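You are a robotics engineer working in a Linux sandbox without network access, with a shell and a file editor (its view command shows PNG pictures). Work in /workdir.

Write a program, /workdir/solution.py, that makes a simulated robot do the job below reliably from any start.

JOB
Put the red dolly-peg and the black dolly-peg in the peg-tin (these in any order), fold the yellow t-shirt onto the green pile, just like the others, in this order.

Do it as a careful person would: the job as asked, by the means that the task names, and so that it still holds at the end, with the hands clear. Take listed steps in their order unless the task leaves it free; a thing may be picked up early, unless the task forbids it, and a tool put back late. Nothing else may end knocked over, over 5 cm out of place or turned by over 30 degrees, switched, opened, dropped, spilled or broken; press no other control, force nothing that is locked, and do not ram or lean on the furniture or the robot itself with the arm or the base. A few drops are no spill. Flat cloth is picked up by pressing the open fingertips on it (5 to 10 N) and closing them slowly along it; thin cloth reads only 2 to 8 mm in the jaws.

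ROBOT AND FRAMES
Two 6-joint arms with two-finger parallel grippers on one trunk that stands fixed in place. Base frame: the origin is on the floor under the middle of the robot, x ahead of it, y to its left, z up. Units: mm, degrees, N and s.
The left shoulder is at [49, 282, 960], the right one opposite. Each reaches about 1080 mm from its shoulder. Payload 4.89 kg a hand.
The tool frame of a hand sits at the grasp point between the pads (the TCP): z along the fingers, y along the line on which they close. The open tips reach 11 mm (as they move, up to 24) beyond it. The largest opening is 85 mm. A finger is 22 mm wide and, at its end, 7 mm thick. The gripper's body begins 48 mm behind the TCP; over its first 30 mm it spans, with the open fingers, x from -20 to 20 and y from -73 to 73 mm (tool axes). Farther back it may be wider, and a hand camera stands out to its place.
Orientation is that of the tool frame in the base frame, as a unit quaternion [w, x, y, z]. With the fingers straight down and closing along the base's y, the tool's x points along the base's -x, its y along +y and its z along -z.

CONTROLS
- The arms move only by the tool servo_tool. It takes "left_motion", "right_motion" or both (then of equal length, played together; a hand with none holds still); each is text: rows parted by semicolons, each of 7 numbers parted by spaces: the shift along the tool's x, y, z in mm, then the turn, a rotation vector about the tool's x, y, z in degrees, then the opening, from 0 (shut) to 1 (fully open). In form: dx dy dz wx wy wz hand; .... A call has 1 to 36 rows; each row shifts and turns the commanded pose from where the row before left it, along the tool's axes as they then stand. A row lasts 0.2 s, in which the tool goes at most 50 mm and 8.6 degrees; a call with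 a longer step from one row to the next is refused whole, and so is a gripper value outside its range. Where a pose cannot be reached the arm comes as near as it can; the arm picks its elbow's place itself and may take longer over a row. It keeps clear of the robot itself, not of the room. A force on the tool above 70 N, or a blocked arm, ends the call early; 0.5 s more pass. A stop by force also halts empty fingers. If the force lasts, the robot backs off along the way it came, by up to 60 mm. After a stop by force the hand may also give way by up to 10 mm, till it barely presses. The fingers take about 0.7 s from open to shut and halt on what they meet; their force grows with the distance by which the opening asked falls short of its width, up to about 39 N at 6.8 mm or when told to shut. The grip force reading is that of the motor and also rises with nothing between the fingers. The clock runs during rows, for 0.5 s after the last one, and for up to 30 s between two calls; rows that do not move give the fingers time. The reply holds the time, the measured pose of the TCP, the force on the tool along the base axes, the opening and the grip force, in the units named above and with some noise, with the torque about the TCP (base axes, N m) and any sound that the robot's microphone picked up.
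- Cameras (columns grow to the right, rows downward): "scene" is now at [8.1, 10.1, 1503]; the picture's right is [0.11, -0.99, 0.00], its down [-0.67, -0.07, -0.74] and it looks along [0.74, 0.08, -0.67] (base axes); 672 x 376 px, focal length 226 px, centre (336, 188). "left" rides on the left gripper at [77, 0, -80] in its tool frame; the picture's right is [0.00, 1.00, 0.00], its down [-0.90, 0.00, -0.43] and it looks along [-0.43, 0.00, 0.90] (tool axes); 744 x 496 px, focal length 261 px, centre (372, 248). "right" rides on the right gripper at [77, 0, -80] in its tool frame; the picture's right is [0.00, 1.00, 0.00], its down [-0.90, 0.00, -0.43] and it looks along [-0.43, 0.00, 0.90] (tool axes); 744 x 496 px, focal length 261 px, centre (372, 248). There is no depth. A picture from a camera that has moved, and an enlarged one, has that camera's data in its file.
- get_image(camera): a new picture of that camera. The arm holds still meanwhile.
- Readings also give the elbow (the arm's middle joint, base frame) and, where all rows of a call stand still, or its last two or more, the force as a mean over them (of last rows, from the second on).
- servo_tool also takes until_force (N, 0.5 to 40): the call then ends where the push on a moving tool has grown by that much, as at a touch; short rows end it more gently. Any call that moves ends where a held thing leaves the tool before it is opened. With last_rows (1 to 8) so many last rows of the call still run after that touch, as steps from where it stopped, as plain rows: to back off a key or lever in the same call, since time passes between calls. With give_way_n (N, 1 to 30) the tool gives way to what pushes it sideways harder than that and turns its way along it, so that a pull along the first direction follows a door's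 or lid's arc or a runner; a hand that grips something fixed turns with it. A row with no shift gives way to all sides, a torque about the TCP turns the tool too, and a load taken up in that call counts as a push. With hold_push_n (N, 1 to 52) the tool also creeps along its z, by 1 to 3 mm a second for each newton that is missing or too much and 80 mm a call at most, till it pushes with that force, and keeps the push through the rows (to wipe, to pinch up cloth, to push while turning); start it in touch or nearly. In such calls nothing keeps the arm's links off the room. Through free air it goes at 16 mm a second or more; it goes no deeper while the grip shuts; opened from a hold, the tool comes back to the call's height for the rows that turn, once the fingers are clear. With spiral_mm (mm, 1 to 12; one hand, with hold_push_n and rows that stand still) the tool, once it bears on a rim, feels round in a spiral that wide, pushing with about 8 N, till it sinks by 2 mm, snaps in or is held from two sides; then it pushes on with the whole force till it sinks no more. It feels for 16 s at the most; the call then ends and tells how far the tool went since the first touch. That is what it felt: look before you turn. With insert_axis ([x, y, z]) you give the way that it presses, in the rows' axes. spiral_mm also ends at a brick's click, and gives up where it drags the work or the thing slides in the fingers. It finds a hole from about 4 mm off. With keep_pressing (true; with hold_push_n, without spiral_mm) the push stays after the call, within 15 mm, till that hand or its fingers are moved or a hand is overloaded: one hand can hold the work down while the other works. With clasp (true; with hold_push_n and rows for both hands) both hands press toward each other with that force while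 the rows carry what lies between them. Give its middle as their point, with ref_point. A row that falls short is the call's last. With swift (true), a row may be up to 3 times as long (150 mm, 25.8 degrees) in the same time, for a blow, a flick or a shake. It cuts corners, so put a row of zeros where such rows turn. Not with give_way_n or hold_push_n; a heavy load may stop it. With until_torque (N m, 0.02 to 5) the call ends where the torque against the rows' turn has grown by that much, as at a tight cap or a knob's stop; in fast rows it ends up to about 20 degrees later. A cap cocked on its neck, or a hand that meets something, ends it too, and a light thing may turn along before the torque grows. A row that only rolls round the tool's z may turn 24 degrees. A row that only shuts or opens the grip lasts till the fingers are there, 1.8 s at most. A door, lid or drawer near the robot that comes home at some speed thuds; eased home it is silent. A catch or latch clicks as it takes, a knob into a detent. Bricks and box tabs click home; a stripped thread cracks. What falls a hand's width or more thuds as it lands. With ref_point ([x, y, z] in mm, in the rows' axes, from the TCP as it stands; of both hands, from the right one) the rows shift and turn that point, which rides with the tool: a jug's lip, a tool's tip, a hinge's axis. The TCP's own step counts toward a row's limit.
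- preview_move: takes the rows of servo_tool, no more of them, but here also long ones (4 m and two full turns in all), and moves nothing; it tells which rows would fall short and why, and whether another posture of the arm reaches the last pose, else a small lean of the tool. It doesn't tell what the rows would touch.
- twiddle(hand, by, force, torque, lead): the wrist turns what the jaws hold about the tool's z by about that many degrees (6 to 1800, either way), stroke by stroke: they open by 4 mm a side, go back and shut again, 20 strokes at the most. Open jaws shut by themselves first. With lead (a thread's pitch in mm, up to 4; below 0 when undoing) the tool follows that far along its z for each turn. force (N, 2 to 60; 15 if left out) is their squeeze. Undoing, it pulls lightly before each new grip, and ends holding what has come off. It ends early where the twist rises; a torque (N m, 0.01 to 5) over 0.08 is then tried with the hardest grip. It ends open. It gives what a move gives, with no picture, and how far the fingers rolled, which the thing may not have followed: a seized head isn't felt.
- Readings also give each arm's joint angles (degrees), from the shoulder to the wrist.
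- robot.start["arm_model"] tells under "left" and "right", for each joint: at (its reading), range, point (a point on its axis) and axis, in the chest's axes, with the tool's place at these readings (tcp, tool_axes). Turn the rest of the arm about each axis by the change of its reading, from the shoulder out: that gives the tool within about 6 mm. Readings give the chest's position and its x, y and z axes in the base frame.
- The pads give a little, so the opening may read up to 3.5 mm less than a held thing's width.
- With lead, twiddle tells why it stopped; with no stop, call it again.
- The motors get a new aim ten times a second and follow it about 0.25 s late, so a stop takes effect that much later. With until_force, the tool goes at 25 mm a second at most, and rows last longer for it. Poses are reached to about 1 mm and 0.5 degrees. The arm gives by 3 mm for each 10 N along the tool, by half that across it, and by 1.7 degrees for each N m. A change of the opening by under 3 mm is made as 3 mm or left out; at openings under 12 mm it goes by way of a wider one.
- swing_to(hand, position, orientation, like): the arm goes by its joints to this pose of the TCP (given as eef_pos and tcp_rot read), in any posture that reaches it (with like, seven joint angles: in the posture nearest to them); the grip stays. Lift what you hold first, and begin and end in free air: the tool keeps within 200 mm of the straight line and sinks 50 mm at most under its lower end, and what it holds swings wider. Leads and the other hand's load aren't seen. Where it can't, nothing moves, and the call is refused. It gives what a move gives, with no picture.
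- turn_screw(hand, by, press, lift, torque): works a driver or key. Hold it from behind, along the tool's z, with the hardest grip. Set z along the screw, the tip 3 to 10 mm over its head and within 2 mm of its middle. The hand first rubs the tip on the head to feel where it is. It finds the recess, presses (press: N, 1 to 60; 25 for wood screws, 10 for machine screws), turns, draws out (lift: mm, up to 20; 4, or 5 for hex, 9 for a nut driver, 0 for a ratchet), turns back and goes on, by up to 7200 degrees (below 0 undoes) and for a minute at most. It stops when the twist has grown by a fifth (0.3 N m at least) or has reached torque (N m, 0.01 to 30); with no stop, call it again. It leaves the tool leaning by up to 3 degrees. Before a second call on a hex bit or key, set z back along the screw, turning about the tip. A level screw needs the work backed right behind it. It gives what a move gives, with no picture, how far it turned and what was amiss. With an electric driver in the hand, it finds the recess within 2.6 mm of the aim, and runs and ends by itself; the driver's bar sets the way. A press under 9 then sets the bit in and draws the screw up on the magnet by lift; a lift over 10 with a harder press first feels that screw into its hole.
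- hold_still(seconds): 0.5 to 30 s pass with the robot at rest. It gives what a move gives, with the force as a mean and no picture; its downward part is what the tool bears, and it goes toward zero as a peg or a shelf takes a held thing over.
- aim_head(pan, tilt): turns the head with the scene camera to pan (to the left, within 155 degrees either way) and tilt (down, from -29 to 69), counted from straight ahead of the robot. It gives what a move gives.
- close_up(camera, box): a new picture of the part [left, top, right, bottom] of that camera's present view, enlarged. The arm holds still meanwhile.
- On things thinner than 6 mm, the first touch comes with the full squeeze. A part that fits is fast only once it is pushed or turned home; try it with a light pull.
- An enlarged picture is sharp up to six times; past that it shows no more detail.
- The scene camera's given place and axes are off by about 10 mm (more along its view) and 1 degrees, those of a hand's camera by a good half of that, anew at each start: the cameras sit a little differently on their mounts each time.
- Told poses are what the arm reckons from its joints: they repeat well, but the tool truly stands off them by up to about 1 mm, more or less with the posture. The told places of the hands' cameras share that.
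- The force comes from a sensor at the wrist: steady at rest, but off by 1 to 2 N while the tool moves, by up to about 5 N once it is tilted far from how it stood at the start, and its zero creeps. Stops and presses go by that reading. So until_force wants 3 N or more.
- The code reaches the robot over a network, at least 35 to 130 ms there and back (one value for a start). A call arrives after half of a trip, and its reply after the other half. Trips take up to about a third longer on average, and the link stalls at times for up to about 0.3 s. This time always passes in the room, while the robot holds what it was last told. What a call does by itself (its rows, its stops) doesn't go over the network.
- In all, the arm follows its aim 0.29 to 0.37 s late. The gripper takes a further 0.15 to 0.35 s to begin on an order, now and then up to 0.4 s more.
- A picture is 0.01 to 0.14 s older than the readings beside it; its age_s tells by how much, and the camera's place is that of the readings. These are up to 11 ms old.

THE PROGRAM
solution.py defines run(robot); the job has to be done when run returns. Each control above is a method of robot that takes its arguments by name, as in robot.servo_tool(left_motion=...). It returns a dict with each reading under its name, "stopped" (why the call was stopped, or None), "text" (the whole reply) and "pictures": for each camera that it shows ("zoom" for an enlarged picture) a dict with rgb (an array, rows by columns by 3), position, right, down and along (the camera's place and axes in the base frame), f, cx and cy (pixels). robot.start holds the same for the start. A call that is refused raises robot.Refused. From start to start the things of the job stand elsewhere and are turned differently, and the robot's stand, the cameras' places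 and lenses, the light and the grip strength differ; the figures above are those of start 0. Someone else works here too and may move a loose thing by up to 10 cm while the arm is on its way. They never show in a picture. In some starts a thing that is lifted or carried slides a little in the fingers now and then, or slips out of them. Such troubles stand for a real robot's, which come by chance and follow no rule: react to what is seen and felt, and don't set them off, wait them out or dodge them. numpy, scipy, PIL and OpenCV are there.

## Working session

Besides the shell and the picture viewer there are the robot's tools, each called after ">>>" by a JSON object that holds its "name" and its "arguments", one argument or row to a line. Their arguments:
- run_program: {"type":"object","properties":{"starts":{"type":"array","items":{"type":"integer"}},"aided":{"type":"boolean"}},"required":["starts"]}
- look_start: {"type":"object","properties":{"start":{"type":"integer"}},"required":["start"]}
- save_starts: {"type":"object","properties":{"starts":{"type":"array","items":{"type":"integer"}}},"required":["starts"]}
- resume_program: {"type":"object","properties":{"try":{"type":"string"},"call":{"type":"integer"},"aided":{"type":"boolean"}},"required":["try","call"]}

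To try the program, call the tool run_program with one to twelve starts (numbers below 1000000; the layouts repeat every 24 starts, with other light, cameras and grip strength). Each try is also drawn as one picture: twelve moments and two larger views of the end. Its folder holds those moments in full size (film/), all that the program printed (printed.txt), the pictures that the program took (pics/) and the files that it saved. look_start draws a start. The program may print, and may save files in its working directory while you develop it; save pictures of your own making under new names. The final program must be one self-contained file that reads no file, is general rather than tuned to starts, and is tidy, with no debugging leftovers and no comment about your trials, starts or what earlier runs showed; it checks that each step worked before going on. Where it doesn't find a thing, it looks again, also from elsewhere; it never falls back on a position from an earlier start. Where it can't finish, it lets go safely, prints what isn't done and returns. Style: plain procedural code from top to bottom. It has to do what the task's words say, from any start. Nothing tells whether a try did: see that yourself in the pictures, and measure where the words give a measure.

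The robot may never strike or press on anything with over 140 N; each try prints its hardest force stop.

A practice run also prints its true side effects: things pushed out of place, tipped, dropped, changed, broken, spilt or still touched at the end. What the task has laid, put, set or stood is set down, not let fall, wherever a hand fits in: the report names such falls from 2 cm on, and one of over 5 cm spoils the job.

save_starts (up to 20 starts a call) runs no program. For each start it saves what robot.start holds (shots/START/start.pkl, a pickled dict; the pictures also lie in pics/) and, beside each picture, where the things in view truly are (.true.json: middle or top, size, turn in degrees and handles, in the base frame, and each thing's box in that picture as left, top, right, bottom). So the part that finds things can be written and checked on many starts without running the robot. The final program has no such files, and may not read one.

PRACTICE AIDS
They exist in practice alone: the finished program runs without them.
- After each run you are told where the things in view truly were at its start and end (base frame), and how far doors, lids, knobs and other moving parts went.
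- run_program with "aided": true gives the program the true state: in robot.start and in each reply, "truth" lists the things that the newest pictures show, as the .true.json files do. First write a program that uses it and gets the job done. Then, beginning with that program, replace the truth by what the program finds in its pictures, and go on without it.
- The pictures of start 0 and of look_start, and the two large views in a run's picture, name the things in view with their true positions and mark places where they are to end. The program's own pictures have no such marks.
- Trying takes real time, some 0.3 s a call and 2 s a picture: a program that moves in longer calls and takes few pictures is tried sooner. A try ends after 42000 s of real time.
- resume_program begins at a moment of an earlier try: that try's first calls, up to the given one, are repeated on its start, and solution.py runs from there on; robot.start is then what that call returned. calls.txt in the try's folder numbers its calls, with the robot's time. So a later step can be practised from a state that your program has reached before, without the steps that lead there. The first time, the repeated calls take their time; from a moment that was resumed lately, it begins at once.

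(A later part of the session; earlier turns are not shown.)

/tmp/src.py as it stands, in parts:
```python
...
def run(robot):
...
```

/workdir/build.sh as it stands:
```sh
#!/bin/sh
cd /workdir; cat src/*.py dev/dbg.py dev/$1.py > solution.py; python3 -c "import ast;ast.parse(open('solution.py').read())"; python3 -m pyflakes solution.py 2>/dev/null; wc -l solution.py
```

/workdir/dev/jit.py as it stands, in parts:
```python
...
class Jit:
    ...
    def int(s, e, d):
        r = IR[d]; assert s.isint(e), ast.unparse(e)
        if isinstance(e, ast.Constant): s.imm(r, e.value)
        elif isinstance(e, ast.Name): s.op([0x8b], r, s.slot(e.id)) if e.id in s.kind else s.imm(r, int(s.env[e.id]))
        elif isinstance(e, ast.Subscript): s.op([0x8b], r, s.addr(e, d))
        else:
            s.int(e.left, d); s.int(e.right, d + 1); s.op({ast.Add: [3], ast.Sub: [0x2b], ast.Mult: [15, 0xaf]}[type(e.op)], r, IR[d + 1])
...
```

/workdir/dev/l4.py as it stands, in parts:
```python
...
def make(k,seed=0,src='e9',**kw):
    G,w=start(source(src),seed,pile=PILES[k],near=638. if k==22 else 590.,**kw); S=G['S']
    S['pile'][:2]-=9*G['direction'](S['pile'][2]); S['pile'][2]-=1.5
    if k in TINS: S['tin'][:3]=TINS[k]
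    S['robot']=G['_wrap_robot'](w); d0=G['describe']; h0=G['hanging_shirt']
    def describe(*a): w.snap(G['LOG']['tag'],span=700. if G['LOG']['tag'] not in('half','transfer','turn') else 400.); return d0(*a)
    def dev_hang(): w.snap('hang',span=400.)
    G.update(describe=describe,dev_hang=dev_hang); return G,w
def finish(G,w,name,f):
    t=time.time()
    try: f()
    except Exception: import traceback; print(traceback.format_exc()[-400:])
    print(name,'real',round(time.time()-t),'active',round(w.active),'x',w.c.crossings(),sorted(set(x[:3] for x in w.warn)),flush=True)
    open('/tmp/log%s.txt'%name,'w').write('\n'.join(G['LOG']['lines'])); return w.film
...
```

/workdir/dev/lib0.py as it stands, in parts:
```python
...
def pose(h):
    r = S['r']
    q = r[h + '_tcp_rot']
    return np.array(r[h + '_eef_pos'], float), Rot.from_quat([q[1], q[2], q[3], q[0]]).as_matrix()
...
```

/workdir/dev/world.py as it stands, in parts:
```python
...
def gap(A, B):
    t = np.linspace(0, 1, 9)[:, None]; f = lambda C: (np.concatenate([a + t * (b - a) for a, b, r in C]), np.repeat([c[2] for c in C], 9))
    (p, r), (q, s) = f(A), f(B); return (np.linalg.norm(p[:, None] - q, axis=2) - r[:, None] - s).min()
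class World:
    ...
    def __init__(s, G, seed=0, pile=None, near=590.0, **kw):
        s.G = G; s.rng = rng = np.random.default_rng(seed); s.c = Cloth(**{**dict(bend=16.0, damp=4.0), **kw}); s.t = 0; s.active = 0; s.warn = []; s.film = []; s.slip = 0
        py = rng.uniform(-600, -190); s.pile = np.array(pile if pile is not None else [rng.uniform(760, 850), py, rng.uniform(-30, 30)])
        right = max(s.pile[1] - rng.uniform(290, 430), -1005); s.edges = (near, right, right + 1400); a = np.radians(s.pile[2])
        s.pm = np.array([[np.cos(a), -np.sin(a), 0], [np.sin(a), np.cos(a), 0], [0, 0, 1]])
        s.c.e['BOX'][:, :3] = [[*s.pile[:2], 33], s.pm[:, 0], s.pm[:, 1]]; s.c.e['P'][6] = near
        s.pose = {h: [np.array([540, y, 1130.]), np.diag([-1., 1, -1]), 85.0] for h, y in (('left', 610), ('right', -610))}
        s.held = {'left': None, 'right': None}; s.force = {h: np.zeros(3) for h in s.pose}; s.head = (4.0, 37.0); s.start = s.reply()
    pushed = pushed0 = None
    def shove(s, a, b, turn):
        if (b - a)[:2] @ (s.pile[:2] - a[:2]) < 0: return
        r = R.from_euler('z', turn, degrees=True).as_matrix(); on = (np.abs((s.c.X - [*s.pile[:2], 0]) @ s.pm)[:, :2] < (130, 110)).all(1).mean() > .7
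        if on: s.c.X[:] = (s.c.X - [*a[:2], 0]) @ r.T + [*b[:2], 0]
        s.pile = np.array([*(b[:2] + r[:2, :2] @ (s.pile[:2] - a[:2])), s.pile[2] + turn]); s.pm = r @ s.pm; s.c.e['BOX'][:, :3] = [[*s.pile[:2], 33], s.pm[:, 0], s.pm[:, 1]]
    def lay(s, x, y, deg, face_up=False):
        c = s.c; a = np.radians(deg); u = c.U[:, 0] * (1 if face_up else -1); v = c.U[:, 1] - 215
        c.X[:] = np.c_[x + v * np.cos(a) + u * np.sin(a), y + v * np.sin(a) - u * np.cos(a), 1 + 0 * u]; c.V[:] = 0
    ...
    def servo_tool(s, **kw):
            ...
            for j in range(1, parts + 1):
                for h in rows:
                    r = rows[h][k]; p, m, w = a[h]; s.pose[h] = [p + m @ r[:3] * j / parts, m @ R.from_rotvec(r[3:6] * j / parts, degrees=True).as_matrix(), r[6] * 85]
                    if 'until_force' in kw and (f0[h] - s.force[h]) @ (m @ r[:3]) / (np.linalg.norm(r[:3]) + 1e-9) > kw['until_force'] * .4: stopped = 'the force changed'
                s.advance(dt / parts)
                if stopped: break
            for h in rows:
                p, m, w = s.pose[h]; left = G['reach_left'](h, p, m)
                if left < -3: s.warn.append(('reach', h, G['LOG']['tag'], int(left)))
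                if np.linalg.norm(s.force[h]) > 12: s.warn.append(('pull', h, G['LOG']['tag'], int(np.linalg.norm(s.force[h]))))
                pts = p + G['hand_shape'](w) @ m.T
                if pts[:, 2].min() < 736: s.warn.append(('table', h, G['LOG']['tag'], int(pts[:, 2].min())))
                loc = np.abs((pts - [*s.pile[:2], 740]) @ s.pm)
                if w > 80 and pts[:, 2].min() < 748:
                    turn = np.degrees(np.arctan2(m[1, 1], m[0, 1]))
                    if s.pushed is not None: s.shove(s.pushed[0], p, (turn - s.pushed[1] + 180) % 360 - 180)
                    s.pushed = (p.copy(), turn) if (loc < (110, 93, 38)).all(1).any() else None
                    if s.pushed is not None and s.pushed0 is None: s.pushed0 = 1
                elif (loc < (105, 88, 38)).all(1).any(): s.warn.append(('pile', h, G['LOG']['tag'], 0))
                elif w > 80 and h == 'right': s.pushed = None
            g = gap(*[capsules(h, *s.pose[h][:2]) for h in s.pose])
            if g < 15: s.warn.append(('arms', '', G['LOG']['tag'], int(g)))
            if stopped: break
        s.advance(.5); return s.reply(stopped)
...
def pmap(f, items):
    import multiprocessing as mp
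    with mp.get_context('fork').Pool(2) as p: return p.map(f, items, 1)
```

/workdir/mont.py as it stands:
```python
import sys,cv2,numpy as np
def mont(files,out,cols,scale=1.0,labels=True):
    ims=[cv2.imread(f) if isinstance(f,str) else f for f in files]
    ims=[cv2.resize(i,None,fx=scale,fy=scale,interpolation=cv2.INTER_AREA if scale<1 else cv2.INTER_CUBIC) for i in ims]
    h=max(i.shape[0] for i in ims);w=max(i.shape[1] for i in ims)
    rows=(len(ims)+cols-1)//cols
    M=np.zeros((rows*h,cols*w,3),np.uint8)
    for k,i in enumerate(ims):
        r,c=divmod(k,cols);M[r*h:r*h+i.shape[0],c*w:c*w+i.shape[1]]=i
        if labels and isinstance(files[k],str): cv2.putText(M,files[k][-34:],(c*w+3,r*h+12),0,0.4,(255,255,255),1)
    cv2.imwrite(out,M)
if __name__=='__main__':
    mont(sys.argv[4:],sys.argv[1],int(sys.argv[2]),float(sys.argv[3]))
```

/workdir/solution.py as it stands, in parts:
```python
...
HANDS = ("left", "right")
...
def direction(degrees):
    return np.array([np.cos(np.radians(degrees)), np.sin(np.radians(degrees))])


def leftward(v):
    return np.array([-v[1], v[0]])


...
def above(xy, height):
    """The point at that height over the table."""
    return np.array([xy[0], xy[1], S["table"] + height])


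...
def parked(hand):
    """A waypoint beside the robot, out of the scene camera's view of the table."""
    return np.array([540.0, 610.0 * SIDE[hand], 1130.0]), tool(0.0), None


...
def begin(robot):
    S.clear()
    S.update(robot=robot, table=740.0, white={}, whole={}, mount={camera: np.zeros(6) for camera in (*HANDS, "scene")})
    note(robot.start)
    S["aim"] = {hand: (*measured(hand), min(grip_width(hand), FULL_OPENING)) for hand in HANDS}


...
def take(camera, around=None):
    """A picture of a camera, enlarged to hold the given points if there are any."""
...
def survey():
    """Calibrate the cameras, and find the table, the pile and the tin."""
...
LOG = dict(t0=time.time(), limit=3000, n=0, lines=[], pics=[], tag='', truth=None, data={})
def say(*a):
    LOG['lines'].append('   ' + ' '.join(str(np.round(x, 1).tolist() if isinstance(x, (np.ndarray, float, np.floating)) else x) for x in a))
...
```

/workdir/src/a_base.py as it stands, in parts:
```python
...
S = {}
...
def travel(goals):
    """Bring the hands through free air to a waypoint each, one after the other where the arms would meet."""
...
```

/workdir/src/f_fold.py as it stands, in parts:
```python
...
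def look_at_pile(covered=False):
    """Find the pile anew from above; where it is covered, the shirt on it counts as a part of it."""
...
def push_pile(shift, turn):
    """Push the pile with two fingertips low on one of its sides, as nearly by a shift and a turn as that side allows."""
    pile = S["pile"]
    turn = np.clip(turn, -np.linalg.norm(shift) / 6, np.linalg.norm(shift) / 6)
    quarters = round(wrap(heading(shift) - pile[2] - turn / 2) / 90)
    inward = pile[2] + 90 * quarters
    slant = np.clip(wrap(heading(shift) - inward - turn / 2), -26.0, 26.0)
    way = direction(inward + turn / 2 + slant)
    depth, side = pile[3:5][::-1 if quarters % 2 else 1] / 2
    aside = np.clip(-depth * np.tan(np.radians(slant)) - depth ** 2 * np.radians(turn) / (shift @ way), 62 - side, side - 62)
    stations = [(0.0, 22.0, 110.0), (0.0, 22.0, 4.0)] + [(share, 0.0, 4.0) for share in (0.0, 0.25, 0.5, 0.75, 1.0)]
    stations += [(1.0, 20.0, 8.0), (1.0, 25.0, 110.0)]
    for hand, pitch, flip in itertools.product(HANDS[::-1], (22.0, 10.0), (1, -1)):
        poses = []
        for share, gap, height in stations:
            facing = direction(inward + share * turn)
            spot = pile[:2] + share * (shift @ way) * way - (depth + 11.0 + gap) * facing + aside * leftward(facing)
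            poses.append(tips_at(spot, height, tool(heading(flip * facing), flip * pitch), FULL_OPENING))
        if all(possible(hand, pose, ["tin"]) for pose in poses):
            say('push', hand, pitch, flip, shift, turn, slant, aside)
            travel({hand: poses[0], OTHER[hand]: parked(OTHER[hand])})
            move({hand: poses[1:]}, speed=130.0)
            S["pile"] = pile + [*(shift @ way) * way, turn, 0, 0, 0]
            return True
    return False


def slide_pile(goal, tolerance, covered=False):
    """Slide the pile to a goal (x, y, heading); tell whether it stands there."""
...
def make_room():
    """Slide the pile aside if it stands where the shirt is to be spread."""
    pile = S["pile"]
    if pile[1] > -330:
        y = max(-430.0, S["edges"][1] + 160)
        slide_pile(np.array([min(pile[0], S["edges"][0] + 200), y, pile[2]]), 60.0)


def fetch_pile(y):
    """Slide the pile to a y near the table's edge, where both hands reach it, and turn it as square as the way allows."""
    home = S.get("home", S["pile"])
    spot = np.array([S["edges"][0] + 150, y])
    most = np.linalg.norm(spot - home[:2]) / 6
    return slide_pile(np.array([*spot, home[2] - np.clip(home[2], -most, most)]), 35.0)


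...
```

View /workdir/v/a.png

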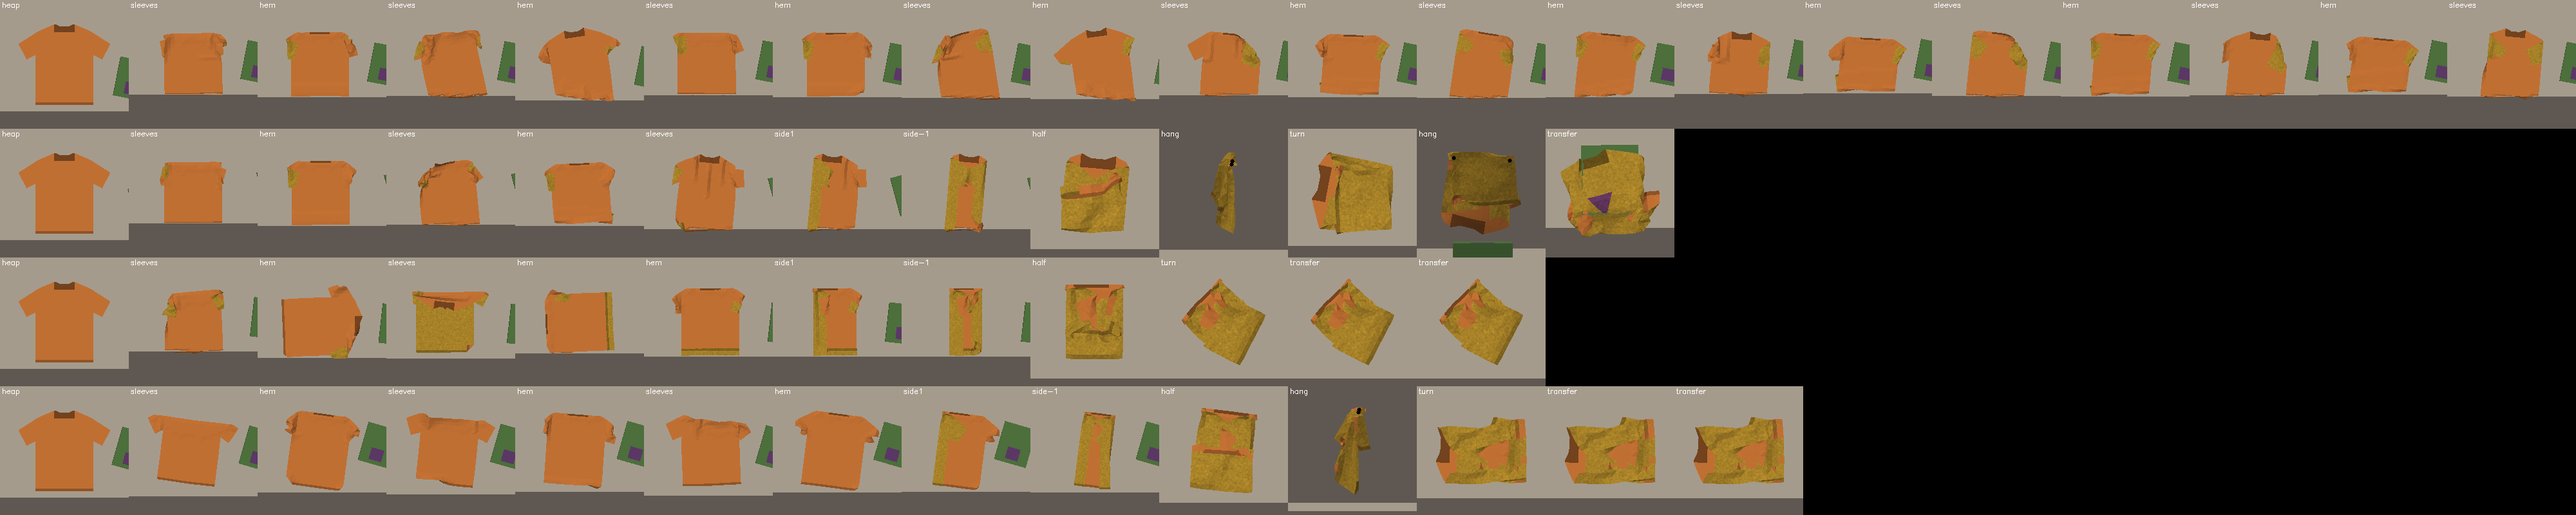

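```bash
cd /workdir && for k in 1 3 20; do echo ---- $k; grep -v '^#' /tmp/log$k.txt | sed -n '/== side1/,$p' | cut -c1-260; done; sed -n '/== room/,/== heap/p' /tmp/log20.txt | cut -c1-200
```

```text
---- 1
   == side1
   side 1 182.4 {'right': ([612.0, 118.0], -3, 0), 'left': ([904.0, 148.0], -3, 22)}
   True [[-147.4, -152.4, -156.0, -198.1, -152.9], [99.5, 95.5, 93.3, 90.1, 87.8]]
   == side-1
   side -1 181.1 {'left': ([622.0, -132.0], -3, 0), 'right': ([892.0, -190.0], -3, 20)}
   True [[-100.7, -94.3, -96.9, -99.5, -103.3], [98.4, 95.4, 92.4, 89.8, 87.6]]
   == half
   half 28.1 434.2 -0.7 -7.7 115.1 162.0 {'right': ([606.0, -64.0], 87, 16), 'left': ([608.0, 64.0], -93, 22)}
   packet [642.9, 0.6, -5.1, 0.0, 231.4, 189.4]
   == turn
   relay [642.9, 0.6, -5.1, 0.0, 231.4, 189.4] [740.0, 20.0, 90.0, 0.0] 95.1 176.4 {'right': ([649.0, -69.0], 85, 44), 'left': ([661.0, 68.0], -95, 0)}
   packet [738.4, 4.5, 85.5, 0.0, 236.6, 220.0]
   == fetch
   pile [784.2, -456.0, 14.9, 222.2, 179.6, 40.0] []
   push right 22.0 1 [-44.2, 270.4] -14.9 1.8 4.8
   pile [740.7, -205.4, 0.7, 216.0, 181.6, 40.0] []
   == transfer
   relay [738.4, 4.5, 85.5, 0.0, 236.6, 220.0] [622.4, -206.8, 0.7, 0.0] 95.1 182.3 {'left': ([823.0, 10.0], -4, 34), 'right': ([656.0, 23.0], -4, 4)}
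   packet [583.8, -218.9, 7.9, 0.0, 243.0, 212.7]
   final [-11.7, -157.0] 7.2 [243.0, 212.7]
   == home
   pile [712.0, -207.3, 0.0, 216.0, 181.6, 40.0] []
   push right 22.0 1 [72.2, -248.7] 14.9 8.7 -22.2
   pile [729.5, -300.2, 21.2, 216.0, 181.6, 40.0] []
   push right 22.0 1 [54.7, -155.8] -6.3 1.3 3.5
   pile [730.5, -300.9, 21.7, 216.0, 181.6, 40.0] []
   push right 22.0 1 [53.7, -155.1] -6.8 0.8 4.7
   pile [701.9, -209.5, 4.3, 216.0, 181.6, 40.0] []
   push right 22.0 1 [82.3, -246.5] 10.6 8.9 -20.0
   pile [701.8, -209.4, 4.3, 216.0, 181.6, 40.0] []
---- 3
   == side1
   side 1 180.4 {'right': ([614.0, 139.0], 0, 0), 'left': ([886.0, 171.0], 0, 18)}
   True [[-147.9, -152.0, -152.0, -156.0, -181.2], [69.4, 75.9, 75.6, 75.6, 77.4]]
   == side-1
   side -1 180.3 {'left': ([614.0, -139.0], 0, 0), 'right': ([886.0, -153.0], 0, 16)}
   True [[-59.9, -94.0, -94.0, -95.0, -95.3], [67.8, 75.0, 74.9, 75.4, 77.6]]
   == half
   half 53.9 419.5 -11.4 -9.2 85.9 159.0 {'right': ([618.0, -76.0], 90, 10), 'left': ([618.0, 52.0], -90, 12)}
   packet [652.0, -7.3, -1.3, 0.0, 227.9, 168.0]
   == turn
   relay [652.0, -7.3, -1.3, 0.0, 227.9, 168.0] [752.0, -109.8, 90.0, 0.0] 91.3 178.0 {'right': ([663.0, -66.0], -91, 0), 'left': ([665.0, 50.0], -91, 0)}
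   packet [735.6, -142.5, 53.9, 0.0, 224.6, 191.3]
   == fetch
   pile [771.4, -410.3, -6.3, 217.4, 182.8, 40.0] []
   push right 22.0 1 [-31.4, 77.8] 6.3 25.1 -46.7
   pile [745.6, -351.2, -1.2, 216.1, 182.4, 40.0] []
   == transfer
   relay [735.6, -142.5, 53.9, 0.0, 224.6, 191.3] [633.3, -348.9, -1.2, 0.0] 124.8 inf None
   packet [673.3, -52.5, 4.8, 0.0, 183.5, 148.8]
   final [297.2, -78.7] 6.0 [183.5, 148.8]
   == home
   pile [745.6, -351.3, -1.1, 216.1, 182.4, 40.0] []
   push right 22.0 1 [33.5, 56.3] -3.9 -26.0 46.1
   pile [769.4, -308.5, -4.1, 216.1, 182.4, 40.0] []
---- 20
   == side1
   side 1 202.9 {'right': ([652.0, 304.0], -7, 0), 'left': ([966.0, 334.0], -7, 28)}
   True [[-155.2, -153.0, -154.2, -203.7, -216.1], [95.2, 94.8, 93.7, 92.0, 93.1]]
   == side-1
   side -1 235.6 {'left': ([622.0, 32.0], -7, 0), 'right': ([910.0, -76.0], 73, 52)}
   True [[-95.7, -82.4, -79.5, -77.8, -78.8], [94.3, 94.4, 93.7, 92.0, 93.1]]
   == half
   half 19.6 426.6 -0.4 7.1 147.6 172.6 {'right': ([629.0, 100.0], 83, 30), 'left': ([646.0, 227.0], -97, 16)}
   packet [627.8, 169.0, -5.5, 0.0, 245.6, 176.8]
   == turn
   relay [627.8, 169.0, -5.5, 0.0, 245.6, 176.8] [740.0, 20.0, 90.0, 0.0] 95.5 226.8 {'right': ([634.0, 114.0], -81, 64), 'left': ([645.0, 222.0], -96, 0)}
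   packet [745.5, 20.5, 98.6, 0.0, 266.7, 181.4]
   == fetch
   pile [845.8, -184.8, -16.0, 220.4, 178.1, 40.0] []
   == transfer
   relay [745.5, 20.5, 98.6, 0.0, 266.7, 181.4] [717.7, -148.0, -16.0, 0.0] 65.4 inf None
   packet [636.1, 163.9, -9.3, 0.0, 196.7, 203.0]
   final [277.2, -297.9] 6.7 [196.7, 203.0]
   == home
   pile [727.1, 138.5, 2.0, 220.4, 178.1, 40.0] []
   push left 22.0 1 [118.6, -323.4] -18.1 26.0 -36.2
   pile [727.1, 137.9, 2.1, 220.4, 178.1, 40.0] []
   push left 22.0 1 [118.6, -322.8] -18.1 26.0 -36.1
   pile [727.1, 137.9, 2.1, 220.4, 178.1, 40.0] []
   push left 22.0 1 [118.6, -322.8] -18.1 26.0 -36.1
   pile [727.1, 137.9, 2.1, 220.4, 178.1, 40.0] []
   push left 22.0 1 [118.6, -322.8] -18.1 26.0 -36.1
   pile [727.1, 137.9, 2.0, 220.4, 178.1, 40.0] []
   == room
#1 t=2.7 real 0 rows 10 {'swift': True} l [730.0, -31.5, 1130.0] F[0.0, 0.0, 0.0] w85.0 g0 r [730.0, -331.5, 1130.0] F[0.0, 0.0, 0.0] w85.0 g0 
#2 get_image left {'centre': [845, 185, 741], 'own_corners': [[630, 339, 741], [629, 33, 741], [952, -55, 741], [953, 426, 741]], 'neck': [1039, 185, 741], 'lies_open': np.float64(1.0)}
#3 get_image right {'centre': [845, 185, 741], 'own_corners': [[630, 339, 741], [629, 33, 741], [952, -55, 741], [953, 426, 741]], 'neck': [1039, 185, 741], 'lies_open': np.float64(1.0)}
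   pile [845.7, -184.9, -16.0, 221.1, 178.5, 40.0] []
   == heap
```

```bash
cd /workdir && cat src/c_pegs.py
```

```text
# ---------------------------------------------------------------- the room

PEG_LENGTH, PEG_WIDTH = 100.0, 16.0
BOX_SIZES = {"blue": (165.0, 96.0, 40.0), "green": (202.0, 170.0, 40.0)}


def table_view():
    """An enlarged scene picture of the table."""
    near, right, left = S.get("edges", (560.0, -800.0, 800.0))
    return take("scene", [above((x, y), 0.0) for x in (near - 20, 1250.0) for y in (right + 100, left)])


def table_ends(picture):
    """The table's right and left ends."""
    cells = grid((640, -1300), (1150, 1300), 5.0)
    top = np.any([colours(picture)[colour] for colour in ("bare", "green", "yellow")], 0)
    ys = cells[0, :, 1][blobs(from_above(picture, top, cells, S["table"]).mean(0) > 0.3)[0]]
    return ys[0], ys[-1]


def table_front(pictures, middle):
    """The table's near edge, where pictures from above turn from floor to table."""
    cells = grid((450, middle - 300), (720, middle + 300), 2.0)
    light = np.median(np.hstack([from_above(p, colours(p)["light"], cells, S["table"]) for p in pictures]), axis=1)
    return cells[np.argmax(light[4:] - light[:-4]) + 2, 0, 0]


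def on_table(picture):
    """The pixels that show the table or what stands on it."""
    near, right, left = S["edges"]
    pixels = np.stack(np.meshgrid(*map(np.arange, picture["rgb"].shape[1::-1])), -1)
    spots = on_level(picture, pixels, S["table"])
    return ((spots > (near - 5, right)) & (spots < (1350.0, left))).all(-1) & (rays(picture, pixels)[1][..., 2] < -0.2)


def box_outline(box, level):
    """Points round a box (x, y, heading, length, width, height) with rounded corners, at a height over the table."""
    ahead = direction(box[2])
    arc = np.stack([direction(a) for a in np.arange(7.5, 360, 15)])
    local = np.sign(arc) * (np.array(box[3:5]) / 2 - 12.0) + 12.0 * arc
    return np.c_[box[:2] + local @ np.stack([ahead, leftward(ahead)]), np.full(len(arc), S["table"] + level)]


def find_box(picture, colour):
    """The tin (blue) or the pile (green) as (x, y, heading, length, width, height), or None."""
    masks = colours(picture)
    parts = blobs(morph(masks[colour] & on_table(picture), cv2.MORPH_CLOSE, 2), 60)
    if not parts:
        return None
    pixels = np.argwhere(parts[0])[:, ::-1]
    sizes = np.array(BOX_SIZES[colour])
    middle, _, _, angle = rectangle(on_level(picture, pixels, S["table"] + sizes[2] / 2))
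    probes = np.stack([direction(a) for a in np.arange(0, 360, 7.5)], 1)
    extent = (pixels @ probes).max(0) + 0.5
    pixel_size = np.linalg.norm(above(middle, 0.0) - picture["position"]) / picture["f"]

    def misfit(box):
        outline = project(picture, np.concatenate([box_outline(box, 0.0), box_outline(box, box[5])]))
        return np.concatenate([((outline @ probes).max(0) - extent) * pixel_size, (box[3:] - sizes) * (3, 3, 5)])

    fits = [least_squares(misfit, [*middle, angle + turn, *sizes], loss="soft_l1", f_scale=2.0) for turn in (0, 45, 90)]
    best = min(fits, key=lambda fit: fit.cost)
    return best.x if np.abs(best.fun).mean() < 4.0 else None


def find_pile(picture):
    """The pile as a box whose heading points to the collars."""
    box = find_box(picture, "green")
    if box is None:
        return None
    cells = grid(box[:2] - 110, box[:2] + 110, 2.0)
    printed = from_above(picture, colours(picture)["purple"], cells, S["table"] + box[5]) > 0.5
    to_collar = box[:2] - cells[printed].mean(0) if printed.sum() > 30 else np.array([1.0, 0.0])
    box[2] = wrap(box[2] + (0 if direction(box[2]) @ to_collar > 0 else 180))
    return box


def in_box(box, points, margin=0.0):
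    ahead = direction(box[2])
    local = (np.asarray(points)[..., :2] - box[:2]) @ np.stack([ahead, leftward(ahead)], 1)
    return (np.abs(local) < box[3:5] / 2 + margin).all(-1)


def bar_scores(image, step, angle):
    """How much more of an image's value lies on a peg-sized bar than round it, for every place of the bar."""
    offsets = grid((-66, -66), (66 + step, 66 + step), step)
    along, across = np.abs(offsets @ direction(angle)), np.abs(offsets @ leftward(direction(angle)))
    bar = np.clip(PEG_LENGTH / 2 + 1 - along, 0, 2) * np.clip(PEG_WIDTH / 2 + 1 - across, 0, 2)
    border = ((along < 45) & (across > 13) & (across < 20)) | ((along > 55) & (along < 63) & (across < 8))
    return cv2.filter2D(image, -1, (bar / bar.sum() - border / border.sum()).astype(np.float32))


def best_bar(picture, image, low, high, z, allowed):
    """The score, the middle and the heading of the likeliest peg at a level, among the allowed places."""
    angles = np.arange(0.0, 180.0, 7.5)
    for step in (2.0, 1.0):
        cells = grid(low, high, step)
        seen = from_above(picture, image, cells, z)
        scores = np.stack([bar_scores(seen, step, angle) for angle in angles]) * allowed(cells)
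        k, i, j = np.unravel_index(scores.argmax(), scores.shape)
        low, high, angle = cells[i, j] - 75, cells[i, j] + 75, angles[k]
        angles = angle + np.arange(-6.0, 6.1, 1.5)
    return scores[k, i, j], np.array([*cells[i, j], z]), angle


def peg_likeness(picture, colour):
    masks = colours(picture)
    if colour == "red":
        return masks["red"].astype(np.float32)
    return np.clip((0.55 - masks["light"]) / 0.25, 0, 1) * masks["black"]


def find_peg(picture, colour, near=None):
    """A peg on the table or on the pile as (middle, heading), or None."""
    front, right, left = S["edges"]
    pile, z = S["pile"], S["table"] + PEG_WIDTH / 2
    low, high = np.array([front - 60, right]), np.array([1300.0, left])
    if near is not None:
        low, high = np.maximum(low, near[:2] - 190), np.minimum(high, near[:2] + 190)
    likeness = peg_likeness(picture, colour)

    def free(cells):
        return ((cells[..., 0] > front + 8) & (cells[..., 1] > right + 20) & (cells[..., 1] < left - 20)
                & ~in_box(S["tin"], cells, 15.0) & ~in_box(pile, cells, 8.0))

    score, middle, angle = max(
        best_bar(picture, likeness, low, high, z, free),
        best_bar(picture, likeness, pile[:2] - 190, pile[:2] + 190, z + pile[5], lambda cells: in_box(pile, cells, -5.0)),
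        key=lambda bar: bar[0])
    return (middle, angle) if score > 0.38 else None


def survey():
    """Calibrate the cameras, and find the table, the pile and the tin."""
    robot = S["robot"]
    note(robot.aim_head(pan=4.0, tilt=37.0))
    move({hand: parked(hand) for hand in HANDS}, speed=450.0)
    whole = take("scene")
    pictures = [table_view()]
    S["white"]["scene"] = table_colour(pictures[0])
    middle = 0.5 * np.mean(table_ends(whole))
    for x, apart, height, yaw, pitch in ((680, 220, 340, 0, -8), (660, 200, 260, 45, 0), (720, 200, 260, -45, -5),
                                         (660, 170, 170, 0, 10)):
        move({hand: (above((x, middle + apart * SIDE[hand]), height), tool(-SIDE[hand] * yaw, pitch), FULL_OPENING)
              for hand in HANDS}, speed=400.0)
        note(robot.hold_still(seconds=0.5))
        pictures += [take(hand) for hand in HANDS]
    if calibrate(pictures) < 0.5:
        print("The cameras' calibration is poor.")
    S["edges"] = (table_front(pictures[1:3], middle), *table_ends(whole))
    withdraw(HANDS)
    for attempt in range(3):
        picture = table_view() if attempt == 0 else hand_view("right", (700.0 + 120 * attempt, S["edges"][1] + 330), 380.0)
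        for name, box in (("pile", find_pile(picture)), ("tin", find_box(picture, "blue"))):
            if box is not None and name not in S:
                S[name] = box
        if "pile" in S and "tin" in S:
            return
    raise GiveUp("the pile or the tin was not found")


def hand_view(hand, spot, height, yaw=0.0):
    """A hand camera's picture of a spot on the table, from about that height."""
    position = above(spot, height)
    for _ in range(40):
        rotation = leant_tool(hand, position, yaw)
        if np.degrees(np.arccos(-rotation[2, 2])) < 16 and reach_left(hand, position, rotation) > 0:
            break
        position[:2] -= 15.0 * direction(outward(hand, position))
    move({hand: (position, rotation, FULL_OPENING)}, speed=400.0)
    return take(hand)


# ---------------------------------------------------------------- pegs

def hand_shape(opening):
    """Points on the outside of a gripper, in its tool frame."""
    half = opening / 2
    sections = np.array([(tip_reach(opening), 11, half + 7), (-12, 11, half + 14), (-27, 14, half + 32), (-48, 20, 58),
                         (-66, 20, 69), (-90, 38, 69)])
    levels = np.arange(sections[0, 0], -91, -9.0)
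    thick, wide = (np.interp(-levels, -sections[:, 0], sections[:, k]) for k in (1, 2))
    points = [(a * min(t, 20 if abs(b) == 1 else 40), b * w, z) for z, t, w in zip(levels, thick, wide)
              for a in (-1, 1) for b in (-1, -0.5, 0.5, 1)]
    points += [(x, y, z) for x in (62, 95) for y in (-16, 16) for z in (-68, -110)]
    points += [(-68, y, z) for y in (-22, 22) for z in (-92, -135)]
    return np.array(points, float)


def box_distance(box, points):
    """How far points lie outside a box's outline; below zero inside it."""
    ahead = direction(box[2])
    local = np.abs((points[..., :2] - box[:2]) @ np.stack([ahead, leftward(ahead)], 1)) - (box[3:5] / 2 - 12.0)
    return np.linalg.norm(np.maximum(local, 0), axis=-1) + np.minimum(local.max(-1), 0) - 12.0


def tin_clearance(points):
    """The least gap that each set of points keeps to the tin's floor and wall and to the pile."""
    tin, pile = S["tin"], S["pile"]
    height = points[..., 2] - S["table"]
    wall = np.hypot(np.maximum(np.abs(box_distance(tin, points) + 1.5) - 1.5, 0), np.maximum(height - tin[5], 0))
    inside = box_distance(tin, points) < 0
    shirts = np.hypot(np.maximum(box_distance(pile, points), 0), np.maximum(height - pile[5], 0))
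    return np.minimum(np.minimum(wall, shirts), np.where(inside, 3 * (height - 4.0), height)).min(-1)


def peg_grip(middle, yaw, pitch, offset):
    """The tool pose that holds a lying peg at an offset along it, with the tips just clear of what it lies on."""
    rotation = spin(UP, yaw) @ spin([0, 1, 0], -pitch) @ tool(0.0)
    angle = np.radians(np.abs(pitch))
    depth = tip_reach(PEG_WIDTH) - (6.5 - 11.0 * np.sin(angle)) / np.cos(angle)
    along = spin(UP, yaw)[..., 0] * np.asarray(offset)[..., None]
    return middle + along - rotation[..., 2] * np.asarray(depth)[..., None], rotation


def plan_placing(lying, peg=None, grip=None):
    """The grip (pitch, offset) and the tool pose that lay a peg low and clear in the tin, beside one lying there."""
    tin = S["tin"]
    random = np.random.default_rng(0)
    across = leftward(direction(tin[2]))
    across *= np.sign(across @ direction(outward("right", tin)))
    low = np.array([-25.0, -25.0, -35.0, -50.0, 1.0, -25.0, -22.0])
    high = np.array([25.0, 25.0, 35.0, 50.0, 18.0, 25.0, 22.0])
    if grip is not None:
        low[5:] = high[5:] = grip
    shape = hand_shape(PEG_WIDTH + 12)
    best = None
    for flip in (0.0, 180.0):
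        samples = random.uniform(low, high, (2500, 7))
        for spread in (0.12, 0.05, 0.0):
            lengthwise, sideways, turn, roll, gap, pitch, offset = samples.T
            yaw = tin[2] + flip + turn
            axis = spin(UP, yaw)[..., 0]
            middle = np.c_[tin[:2] + np.outer(lengthwise, direction(tin[2])) + np.outer(sideways, across),
                           S["table"] + 4.0 + PEG_WIDTH / 2 + gap]
            position, rotation = peg_grip(middle, yaw, pitch, offset)
            rolled = Rotation.from_rotvec(axis * roll[:, None], degrees=True).as_matrix()
            position, rotation = middle + (rolled @ (position - middle)[..., None])[..., 0], rolled @ rotation
            stretch = np.minimum(reach_left("right", position, rotation), reach_left("right", position + 45 * UP, rotation))
            if peg is not None:
                picks = [reach_left("right", *peg_grip(peg[0], peg[1] + turned + 0 * yaw, pitch, offset)) for turned in (0, 180)]
                stretch = np.minimum(stretch, np.maximum(*picks) - 12.0)
            ends = middle[:, None] + axis[:, None] * np.array([-1.0, 1.0])[:, None] * (PEG_LENGTH / 2 - 4)
            room = np.minimum(-box_distance(tin, ends).max(-1) - 13.0,
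                              tin_clearance(position[:, None] + shape @ rotation.transpose(0, 2, 1)))
            if lying is None:
                crowding = 0.1 * np.abs(sideways - 20.0)
            else:
                off_line = (ends[..., :2] - lying[0][:2]) @ leftward(direction(lying[1]))
                crowding = 0.2 * np.clip(22.0 - (off_line * np.sign(off_line.sum(-1))[:, None]).min(-1), 0, 25)
            merit = (np.minimum(room, 9.0) - 0.25 * gap - crowding - 0.05 * np.abs(pitch)
                     - 0.05 * np.abs(offset) - 0.03 * np.abs(roll) + 2.0 * np.minimum(stretch - 5.0, 0))
            order = np.argsort(-merit)[:25]
            k = order[0]
            if stretch[k] > 2 and room[k] > 2 and (best is None or merit[k] > best[0]):
                best = merit[k], (pitch[k], offset[k]), position[k], rotation[k]
            samples = np.clip(np.repeat(samples[order], 40, 0) + random.normal(size=(1000, 7)) * spread * (high - low), low, high)
    return best and best[1:]


def look_for_peg(colour):
    """Find a peg with the scene camera, else with the hands' cameras."""
    peg = find_peg(table_view(), colour)
    for hand in HANDS:
        if peg is None:
            peg = find_peg(hand_view(hand, (760.0, np.mean(S["edges"][1:]) + 220 * SIDE[hand]), 330.0), colour)
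            withdraw([hand])
    return peg


def pick_peg(hand, colour, peg, grip):
    """Take a peg up from where a close look shows it; tell whether it is held."""
    for looks in range(4):
        poses = [peg_grip(peg[0], peg[1] + turned, *grip) for turned in (0.0, 180.0)]
        position, rotation = max(poses, key=lambda pose: min(reach_left(hand, *pose), 15) - 0.01 * abs(posture(hand, *pose)[1])
                                 - 5 * looks * np.abs(pose[1] - S["aim"][hand][1]).sum())
        if reach_left(hand, position, rotation) < 3:
            return False
        hover = position + 75.0 * UP
        if looks and np.linalg.norm(hover - place(hand)) < 14.0:
            break
        move({hand: [(hover + 50 * UP * (place(hand)[2] > hover[2] + 60), rotation, 60.0), (hover, None, None)]}, speed=350.0)
        peg = find_peg(take(hand), colour, peg[0])
        if peg is None:
            return False
    else:
        return False
    move({hand: [(position + 45 * UP, rotation, 31.0), (position + 14 * UP, None, None)]}, speed=100.0)
    move({hand: (position, None, None)}, speed=25.0, until_force=6.0)
    set_opening({hand: 0.0})
    move({hand: (above(position, 95.0 + position[2] - S["table"] - 26), None, None)}, speed=120.0)
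    return holds_peg(hand)


def holds_peg(hand):
    return 8.0 < grip_width(hand) < 22.0


def relay_peg(hand, colour, peg):
    """Bring a peg to where the right hand can take it in any grip."""
    other = find_peg(table_view(), "black" if colour == "red" else "red")
    spots = [np.array([x, S["pile"][1] + y]) for y in (270.0, 340.0) for x in (720.0, 790.0, 670.0)]
    spots = [spot for spot in spots if other is None or np.linalg.norm(spot - other[0][:2]) > 110] or spots
    spot = min(spots, key=lambda spot: abs(spot[1]))
    spot = above((spot[0], max(spot[1], -120.0) if hand == "left" else spot[1]), PEG_WIDTH / 2)
    for pitch in (0.0, 15.0, 30.0):
        if max(reach_left(hand, *peg_grip(peg[0], peg[1] + turned, pitch, 0.0)) for turned in (0, 180)) > 15:
            break
    if pick_peg(hand, colour, peg, (pitch, 0.0)):
        position, rotation = peg_grip(spot, outward(hand, spot) / 2, pitch, 0.0)
        move({hand: [(position + 85 * UP, rotation, None), (position + 12 * UP, None, None)]}, speed=160.0)
        move({hand: (position, None, None)}, speed=25.0, until_force=4.0)
    set_opening({hand: 34.0})
    withdraw([hand])


def lay_peg_in_tin(lying, grip):
    """Carry the held peg to the tin, as it now stands, and let go of it on the tin's floor; tell whether that was done."""
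    for attempt in range(3):
        plan = plan_placing(lying, grip=grip)
        if plan is None:
            raise GiveUp("the tin is out of reach")
        position, rotation = plan[1:]
        back = np.array([*direction(outward("right", position)), 0.0])
        if attempt == 0:
            move({"right": (np.array([*(position - 230 * back)[:2], S["table"] + 130]), rotation, None)}, speed=200.0)
        if not holds_peg("right"):
            return False
        seen = find_box(take("right"), "blue")
        if seen is None or np.linalg.norm(seen[:2] - S["tin"][:2]) < 12:
            break
        S["tin"] = seen
    move({"right": [(position + 80 * UP - 25 * back, rotation, None), (position + 45 * UP, None, None)]}, speed=160.0)
    if not holds_peg("right"):
        return False
    move({"right": (position, None, None)}, speed=25.0, until_force=4.0)
    set_opening({"right": PEG_WIDTH + 12})
    move({"right": [(place("right") + 45 * UP, None, None), (position + 110 * UP - 60 * back, None, None)]}, speed=100.0)
    return True


def peg_in_tin(colour):
    """Look into the tin from close by; return the peg as (middle, heading) if it lies there."""
    tin = S["tin"]
    spot = above(tin[:2] - 150 * direction(outward("right", tin)), 230.0)
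    move({"right": (spot, leant_tool("right", spot, outward("right", spot)), FULL_OPENING)}, speed=350.0)
    picture = take("right", np.concatenate([box_outline(tin, -20.0), box_outline(tin, 70.0)]))
    likeness = colours(picture)["red" if colour == "red" else "soot"]
    score, middle, angle = best_bar(picture, likeness, tin[:2] - 150, tin[:2] + 150, S["table"] + 14.0,
                                    lambda cells: in_box(tin, cells))
    return (middle, angle) if score > 0.5 else None


def put_pegs_in_tin():
    """Put both pegs in the tin; return the colours of those that are not there."""
    waiting, lying = ["red", "black"], None
    for _ in range(10):
        if not waiting:
            break
        colour = waiting[0]
        seen = find_box(table_view(), "blue")
        S["tin"] = S["tin"] if seen is None else seen
        peg = look_for_peg(colour)
        released = False
        if peg is not None:
            plan = plan_placing(lying, peg=peg)
            if plan is None:
                relay_peg("left" if peg[0][1] > 0 else "right", colour, peg)
                continue
            released = pick_peg("right", colour, peg, plan[0]) and lay_peg_in_tin(lying, plan[0])
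        seen = peg_in_tin(colour) if released or peg is None else None
        withdraw(["right"])
        if seen is not None or (released and find_peg(table_view(), colour) is None):
            waiting.remove(colour)
            lying = seen
        else:
            waiting.reverse()
    return waiting
```

```bash
cd /workdir && python - <<'E'
import re
s=open('dev/world.py').read()
a=s.index("    pushed = pushed0 = None"); b=s.index("    def lay(s, x, y, deg")
s=s[:a]+'''    def shove(s, a, b):
        """Fingertips go from a to b (n x 2) and push the pile."""
        old = s.pile.copy(); m0 = s.pm.copy(); on = (np.abs((s.c.X - [*s.pile[:2], 0]) @ s.pm)[:, :2] < (130, 110)).all(1).mean() > .7
        n = int(np.abs(b - a).max() / .5) + 1
        for k in range(1, n + 1):
            for p, v in zip(a + (b - a) * k / n, b - a):
                r = p - s.pile[:2]; loc = r @ s.pm[:2, :2]; d = np.array([110, 91.]) - np.abs(loc)
                if d.min() <= 0: continue
                i = d.argmin(); nrm = -np.sign(loc[i]) * s.pm[:2, i]; t = np.array([-nrm[1], nrm[0]]); q = np.array([-r[1], r[0]])
                K = np.eye(2) + np.outer(q, q) / 85 ** 2; f = np.linalg.solve(K, v); f = nrm + np.clip(f @ t / max(f @ nrm, 1e-6), -.6, .6) * t
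                f *= min(d[i], .6) / max((K @ f) @ nrm, .3); s.pile = s.pile + [*f, np.degrees(q @ f / 85 ** 2)]; s.pm = R.from_euler('z', s.pile[2], degrees=True).as_matrix()
        if on: s.c.X[:] = (s.c.X - [*old[:2], 0]) @ m0 @ s.pm.T + [*s.pile[:2], 0]
        s.c.e['BOX'][:, :3] = [[*s.pile[:2], 33], s.pm[:, 0], s.pm[:, 1]]
'''+s[b:]
a=s.index("                if w > 80 and pts[:, 2].min() < 748:"); b=s.index("            g = gap(*[capsules")
s=s[:a]+'''                if w > 80 and pts[:, 2].min() < 748:
                    tip = lambda p, m: np.array([p + 11 * m[:, 2] + k * 46 * m[:, 1] + 11 * np.sign(m[:2, 0] @ (s.pile[:2] - p[:2])) * m[:, 0] for k in (-1, 1)])[:, :2]
                    s.shove(tip(*a[h][:2]), tip(p, m))
                elif (loc < (105, 88, 38)).all(1).any(): s.warn.append(('pile', h, G['LOG']['tag'], 0))
'''+s[b:]
s=s.replace("if left < -3: s.warn.append(('reach', h, G['LOG']['tag'], int(left)))","if left < -3: s.warn.append(('reach', h, G['LOG']['tag'], int(left))); G['say']('WARN reach', h, p, np.array(G['posture'](h, p, m)))")
s=s.replace("if g < 15: s.warn.append(('arms', '', G['LOG']['tag'], int(g)))","if g < 15: s.warn.append(('arms', '', G['LOG']['tag'], int(g))); G['say']('WARN arms', g, s.pose['left'][0], s.pose['right'][0])")
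open('dev/world.py','w').write(s)
E
cat > dev/l6.py <<'E'
from l4 import *
def one(k):
    G,w=make(k); S=G['S']; w.lay(900,700,0); w.c.run(.1)
    def f():
        G['make_room'](); a=S['pile'][:3].round(); ok=G['fetch_pile'](-190.); b=S['pile'][:3].round()
        print(k,a,ok,b,G['slide_pile'](S['home'],20.),(S['pile']-S['home'])[:3].round(), sum('push' in l for l in G['LOG']['lines']))
    finish(G,w,k,f)
pmap(one,[int(a) for a in sys.argv[1:]])
E
python dev/l6.py 0 1 3 5 9 10 19 20 22 23
```

```text
0 [ 756. -360.  -12.] True [ 739. -201.    0.] True [ 3. 11.  1.] 2
0 real 1 active 0 x 0 []
1 [ 776. -458.   14.] True [ 737. -199.    0.] True [-4.  6.  0.] 2
1 real 1 active 0 x 0 []
5 [ 840. -491.   18.] True [ 735. -199.    0.] True [-3.  8.  0.] 2
5 real 1 active 0 x 0 []
3 [ 771. -423.   -6.] True [ 737. -198.    0.] True [-12.   9.  -0.] 3
3 real 1 active 0 x 0 []
9 [ 821. -710.  -14.] True [ 731. -200.    0.] True [2. 5. 0.] 2
9 real 1 active 0 x 0 []
10 [ 776. -360.  -32.] True [ 762. -193.   -2.] True [-10.  16.   2.] 2
10 real 1 active 0 x 0 []
20 [ 846. -185.  -16.] False [ 846. -185.  -16.] True [0. 0. 0.] 0
20 real 1 active 0 x 0 []
19 [ 749. -352.    7.] True [ 741. -197.    4.] True [-7. -0.  0.] 3
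19 real 1 active 0 x 0 []
22 [ 841. -397.   -8.] True [ 789. -197.    0.] True [-2.  5.  1.] 3
22 real 1 active 0 x 0 []
23 [ 793. -372.   25.] True [ 741. -194.   17.] True [-12.   1.  -1.] 3
23 real 1 active 0 x 0 []
```

```bash
cd /workdir && python - <<'E'
s=open('src/f_fold.py').read()
s=s.replace('''    for hand, pitch, flip in itertools.product(HANDS[::-1], (22.0, 10.0), (1, -1)):
        poses = []
        for share, gap, height in stations:
            facing = direction(inward + share * turn)
            spot = pile[:2] + share * (shift @ way) * way - (depth + 11.0 + gap) * facing + aside * leftward(facing)
''','''    for part, pitch, hand, flip in itertools.product((1.0, 0.5, 0.25), (22.0, 10.0, 0.0), HANDS[::-1], (1, -1)):
        poses = []
        for share, gap, height in stations:
            facing = direction(inward + part * share * turn)
            spot = pile[:2] + part * share * (shift @ way) * way - (depth + 11.0 + gap) * facing + aside * leftward(facing)
''')
s=s.replace("S[\"pile\"] = pile + [*(shift @ way) * way, turn, 0, 0, 0]","S[\"pile\"] = pile + part * np.array([*(shift @ way) * way, turn, 0, 0, 0])")
s=s.replace("say('push', hand, pitch, flip,","say('push', part, hand, pitch, flip,")
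open('src/f_fold.py','w').write(s)
E
python dev/l6.py 20 22; grep push /tmp/log20.txt
cat > dev/e10.py <<'E'
def dev_hang(): pass
def main(robot):
    begin(robot); survey()
    t=lambda: [(np.round(t['centre']).tolist(), round(t['yaw'])) for t in LOG['truth'] or [] if 'folded' in t['name']]
    S['pile0']=S['pile'].copy(); look_at_pile(); print('seen', S['pile'].round(), t())
    make_room(); a=S['pile'][:3].round(); ok=fetch_pile(-190.); print(a, ok, S['pile'].round(), t())
    take('scene', [above(S['pile'][:2] + (x, y), 40.0) for x in (-170, 170) for y in (-170, 170)])
    print(slide_pile(S['home'],20.),(S['pile']-S['home'])[:3].round(), sum('push' in l for l in LOG['lines']))
    travel({hand: parked(hand) for hand in HANDS})
E
./build.sh e10; python -c "import ast;ast.parse(open('solution.py').read())"
```

```text
22 [ 841. -397.   -8.] True [ 789. -197.    0.] True [-2.  5.  1.] 3
22 real 1 active 0 x 0 []
20 [ 794. -345.  -17.] True [ 757. -199.   -1.] True [-7. -0.  0.] 3
20 real 2 active 0 x 0 []
   push 1.0 right 0.0 1 [-55.7, -166.9] -1.5 -1.7 3.8
   push 1.0 right 22.0 1 [-53.6, 154.9] 17.3 26.0 -46.4
   push 1.0 right 22.0 1 [88.9, 14.5] -15.0 17.7 -0.6
1620 solution.py
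```

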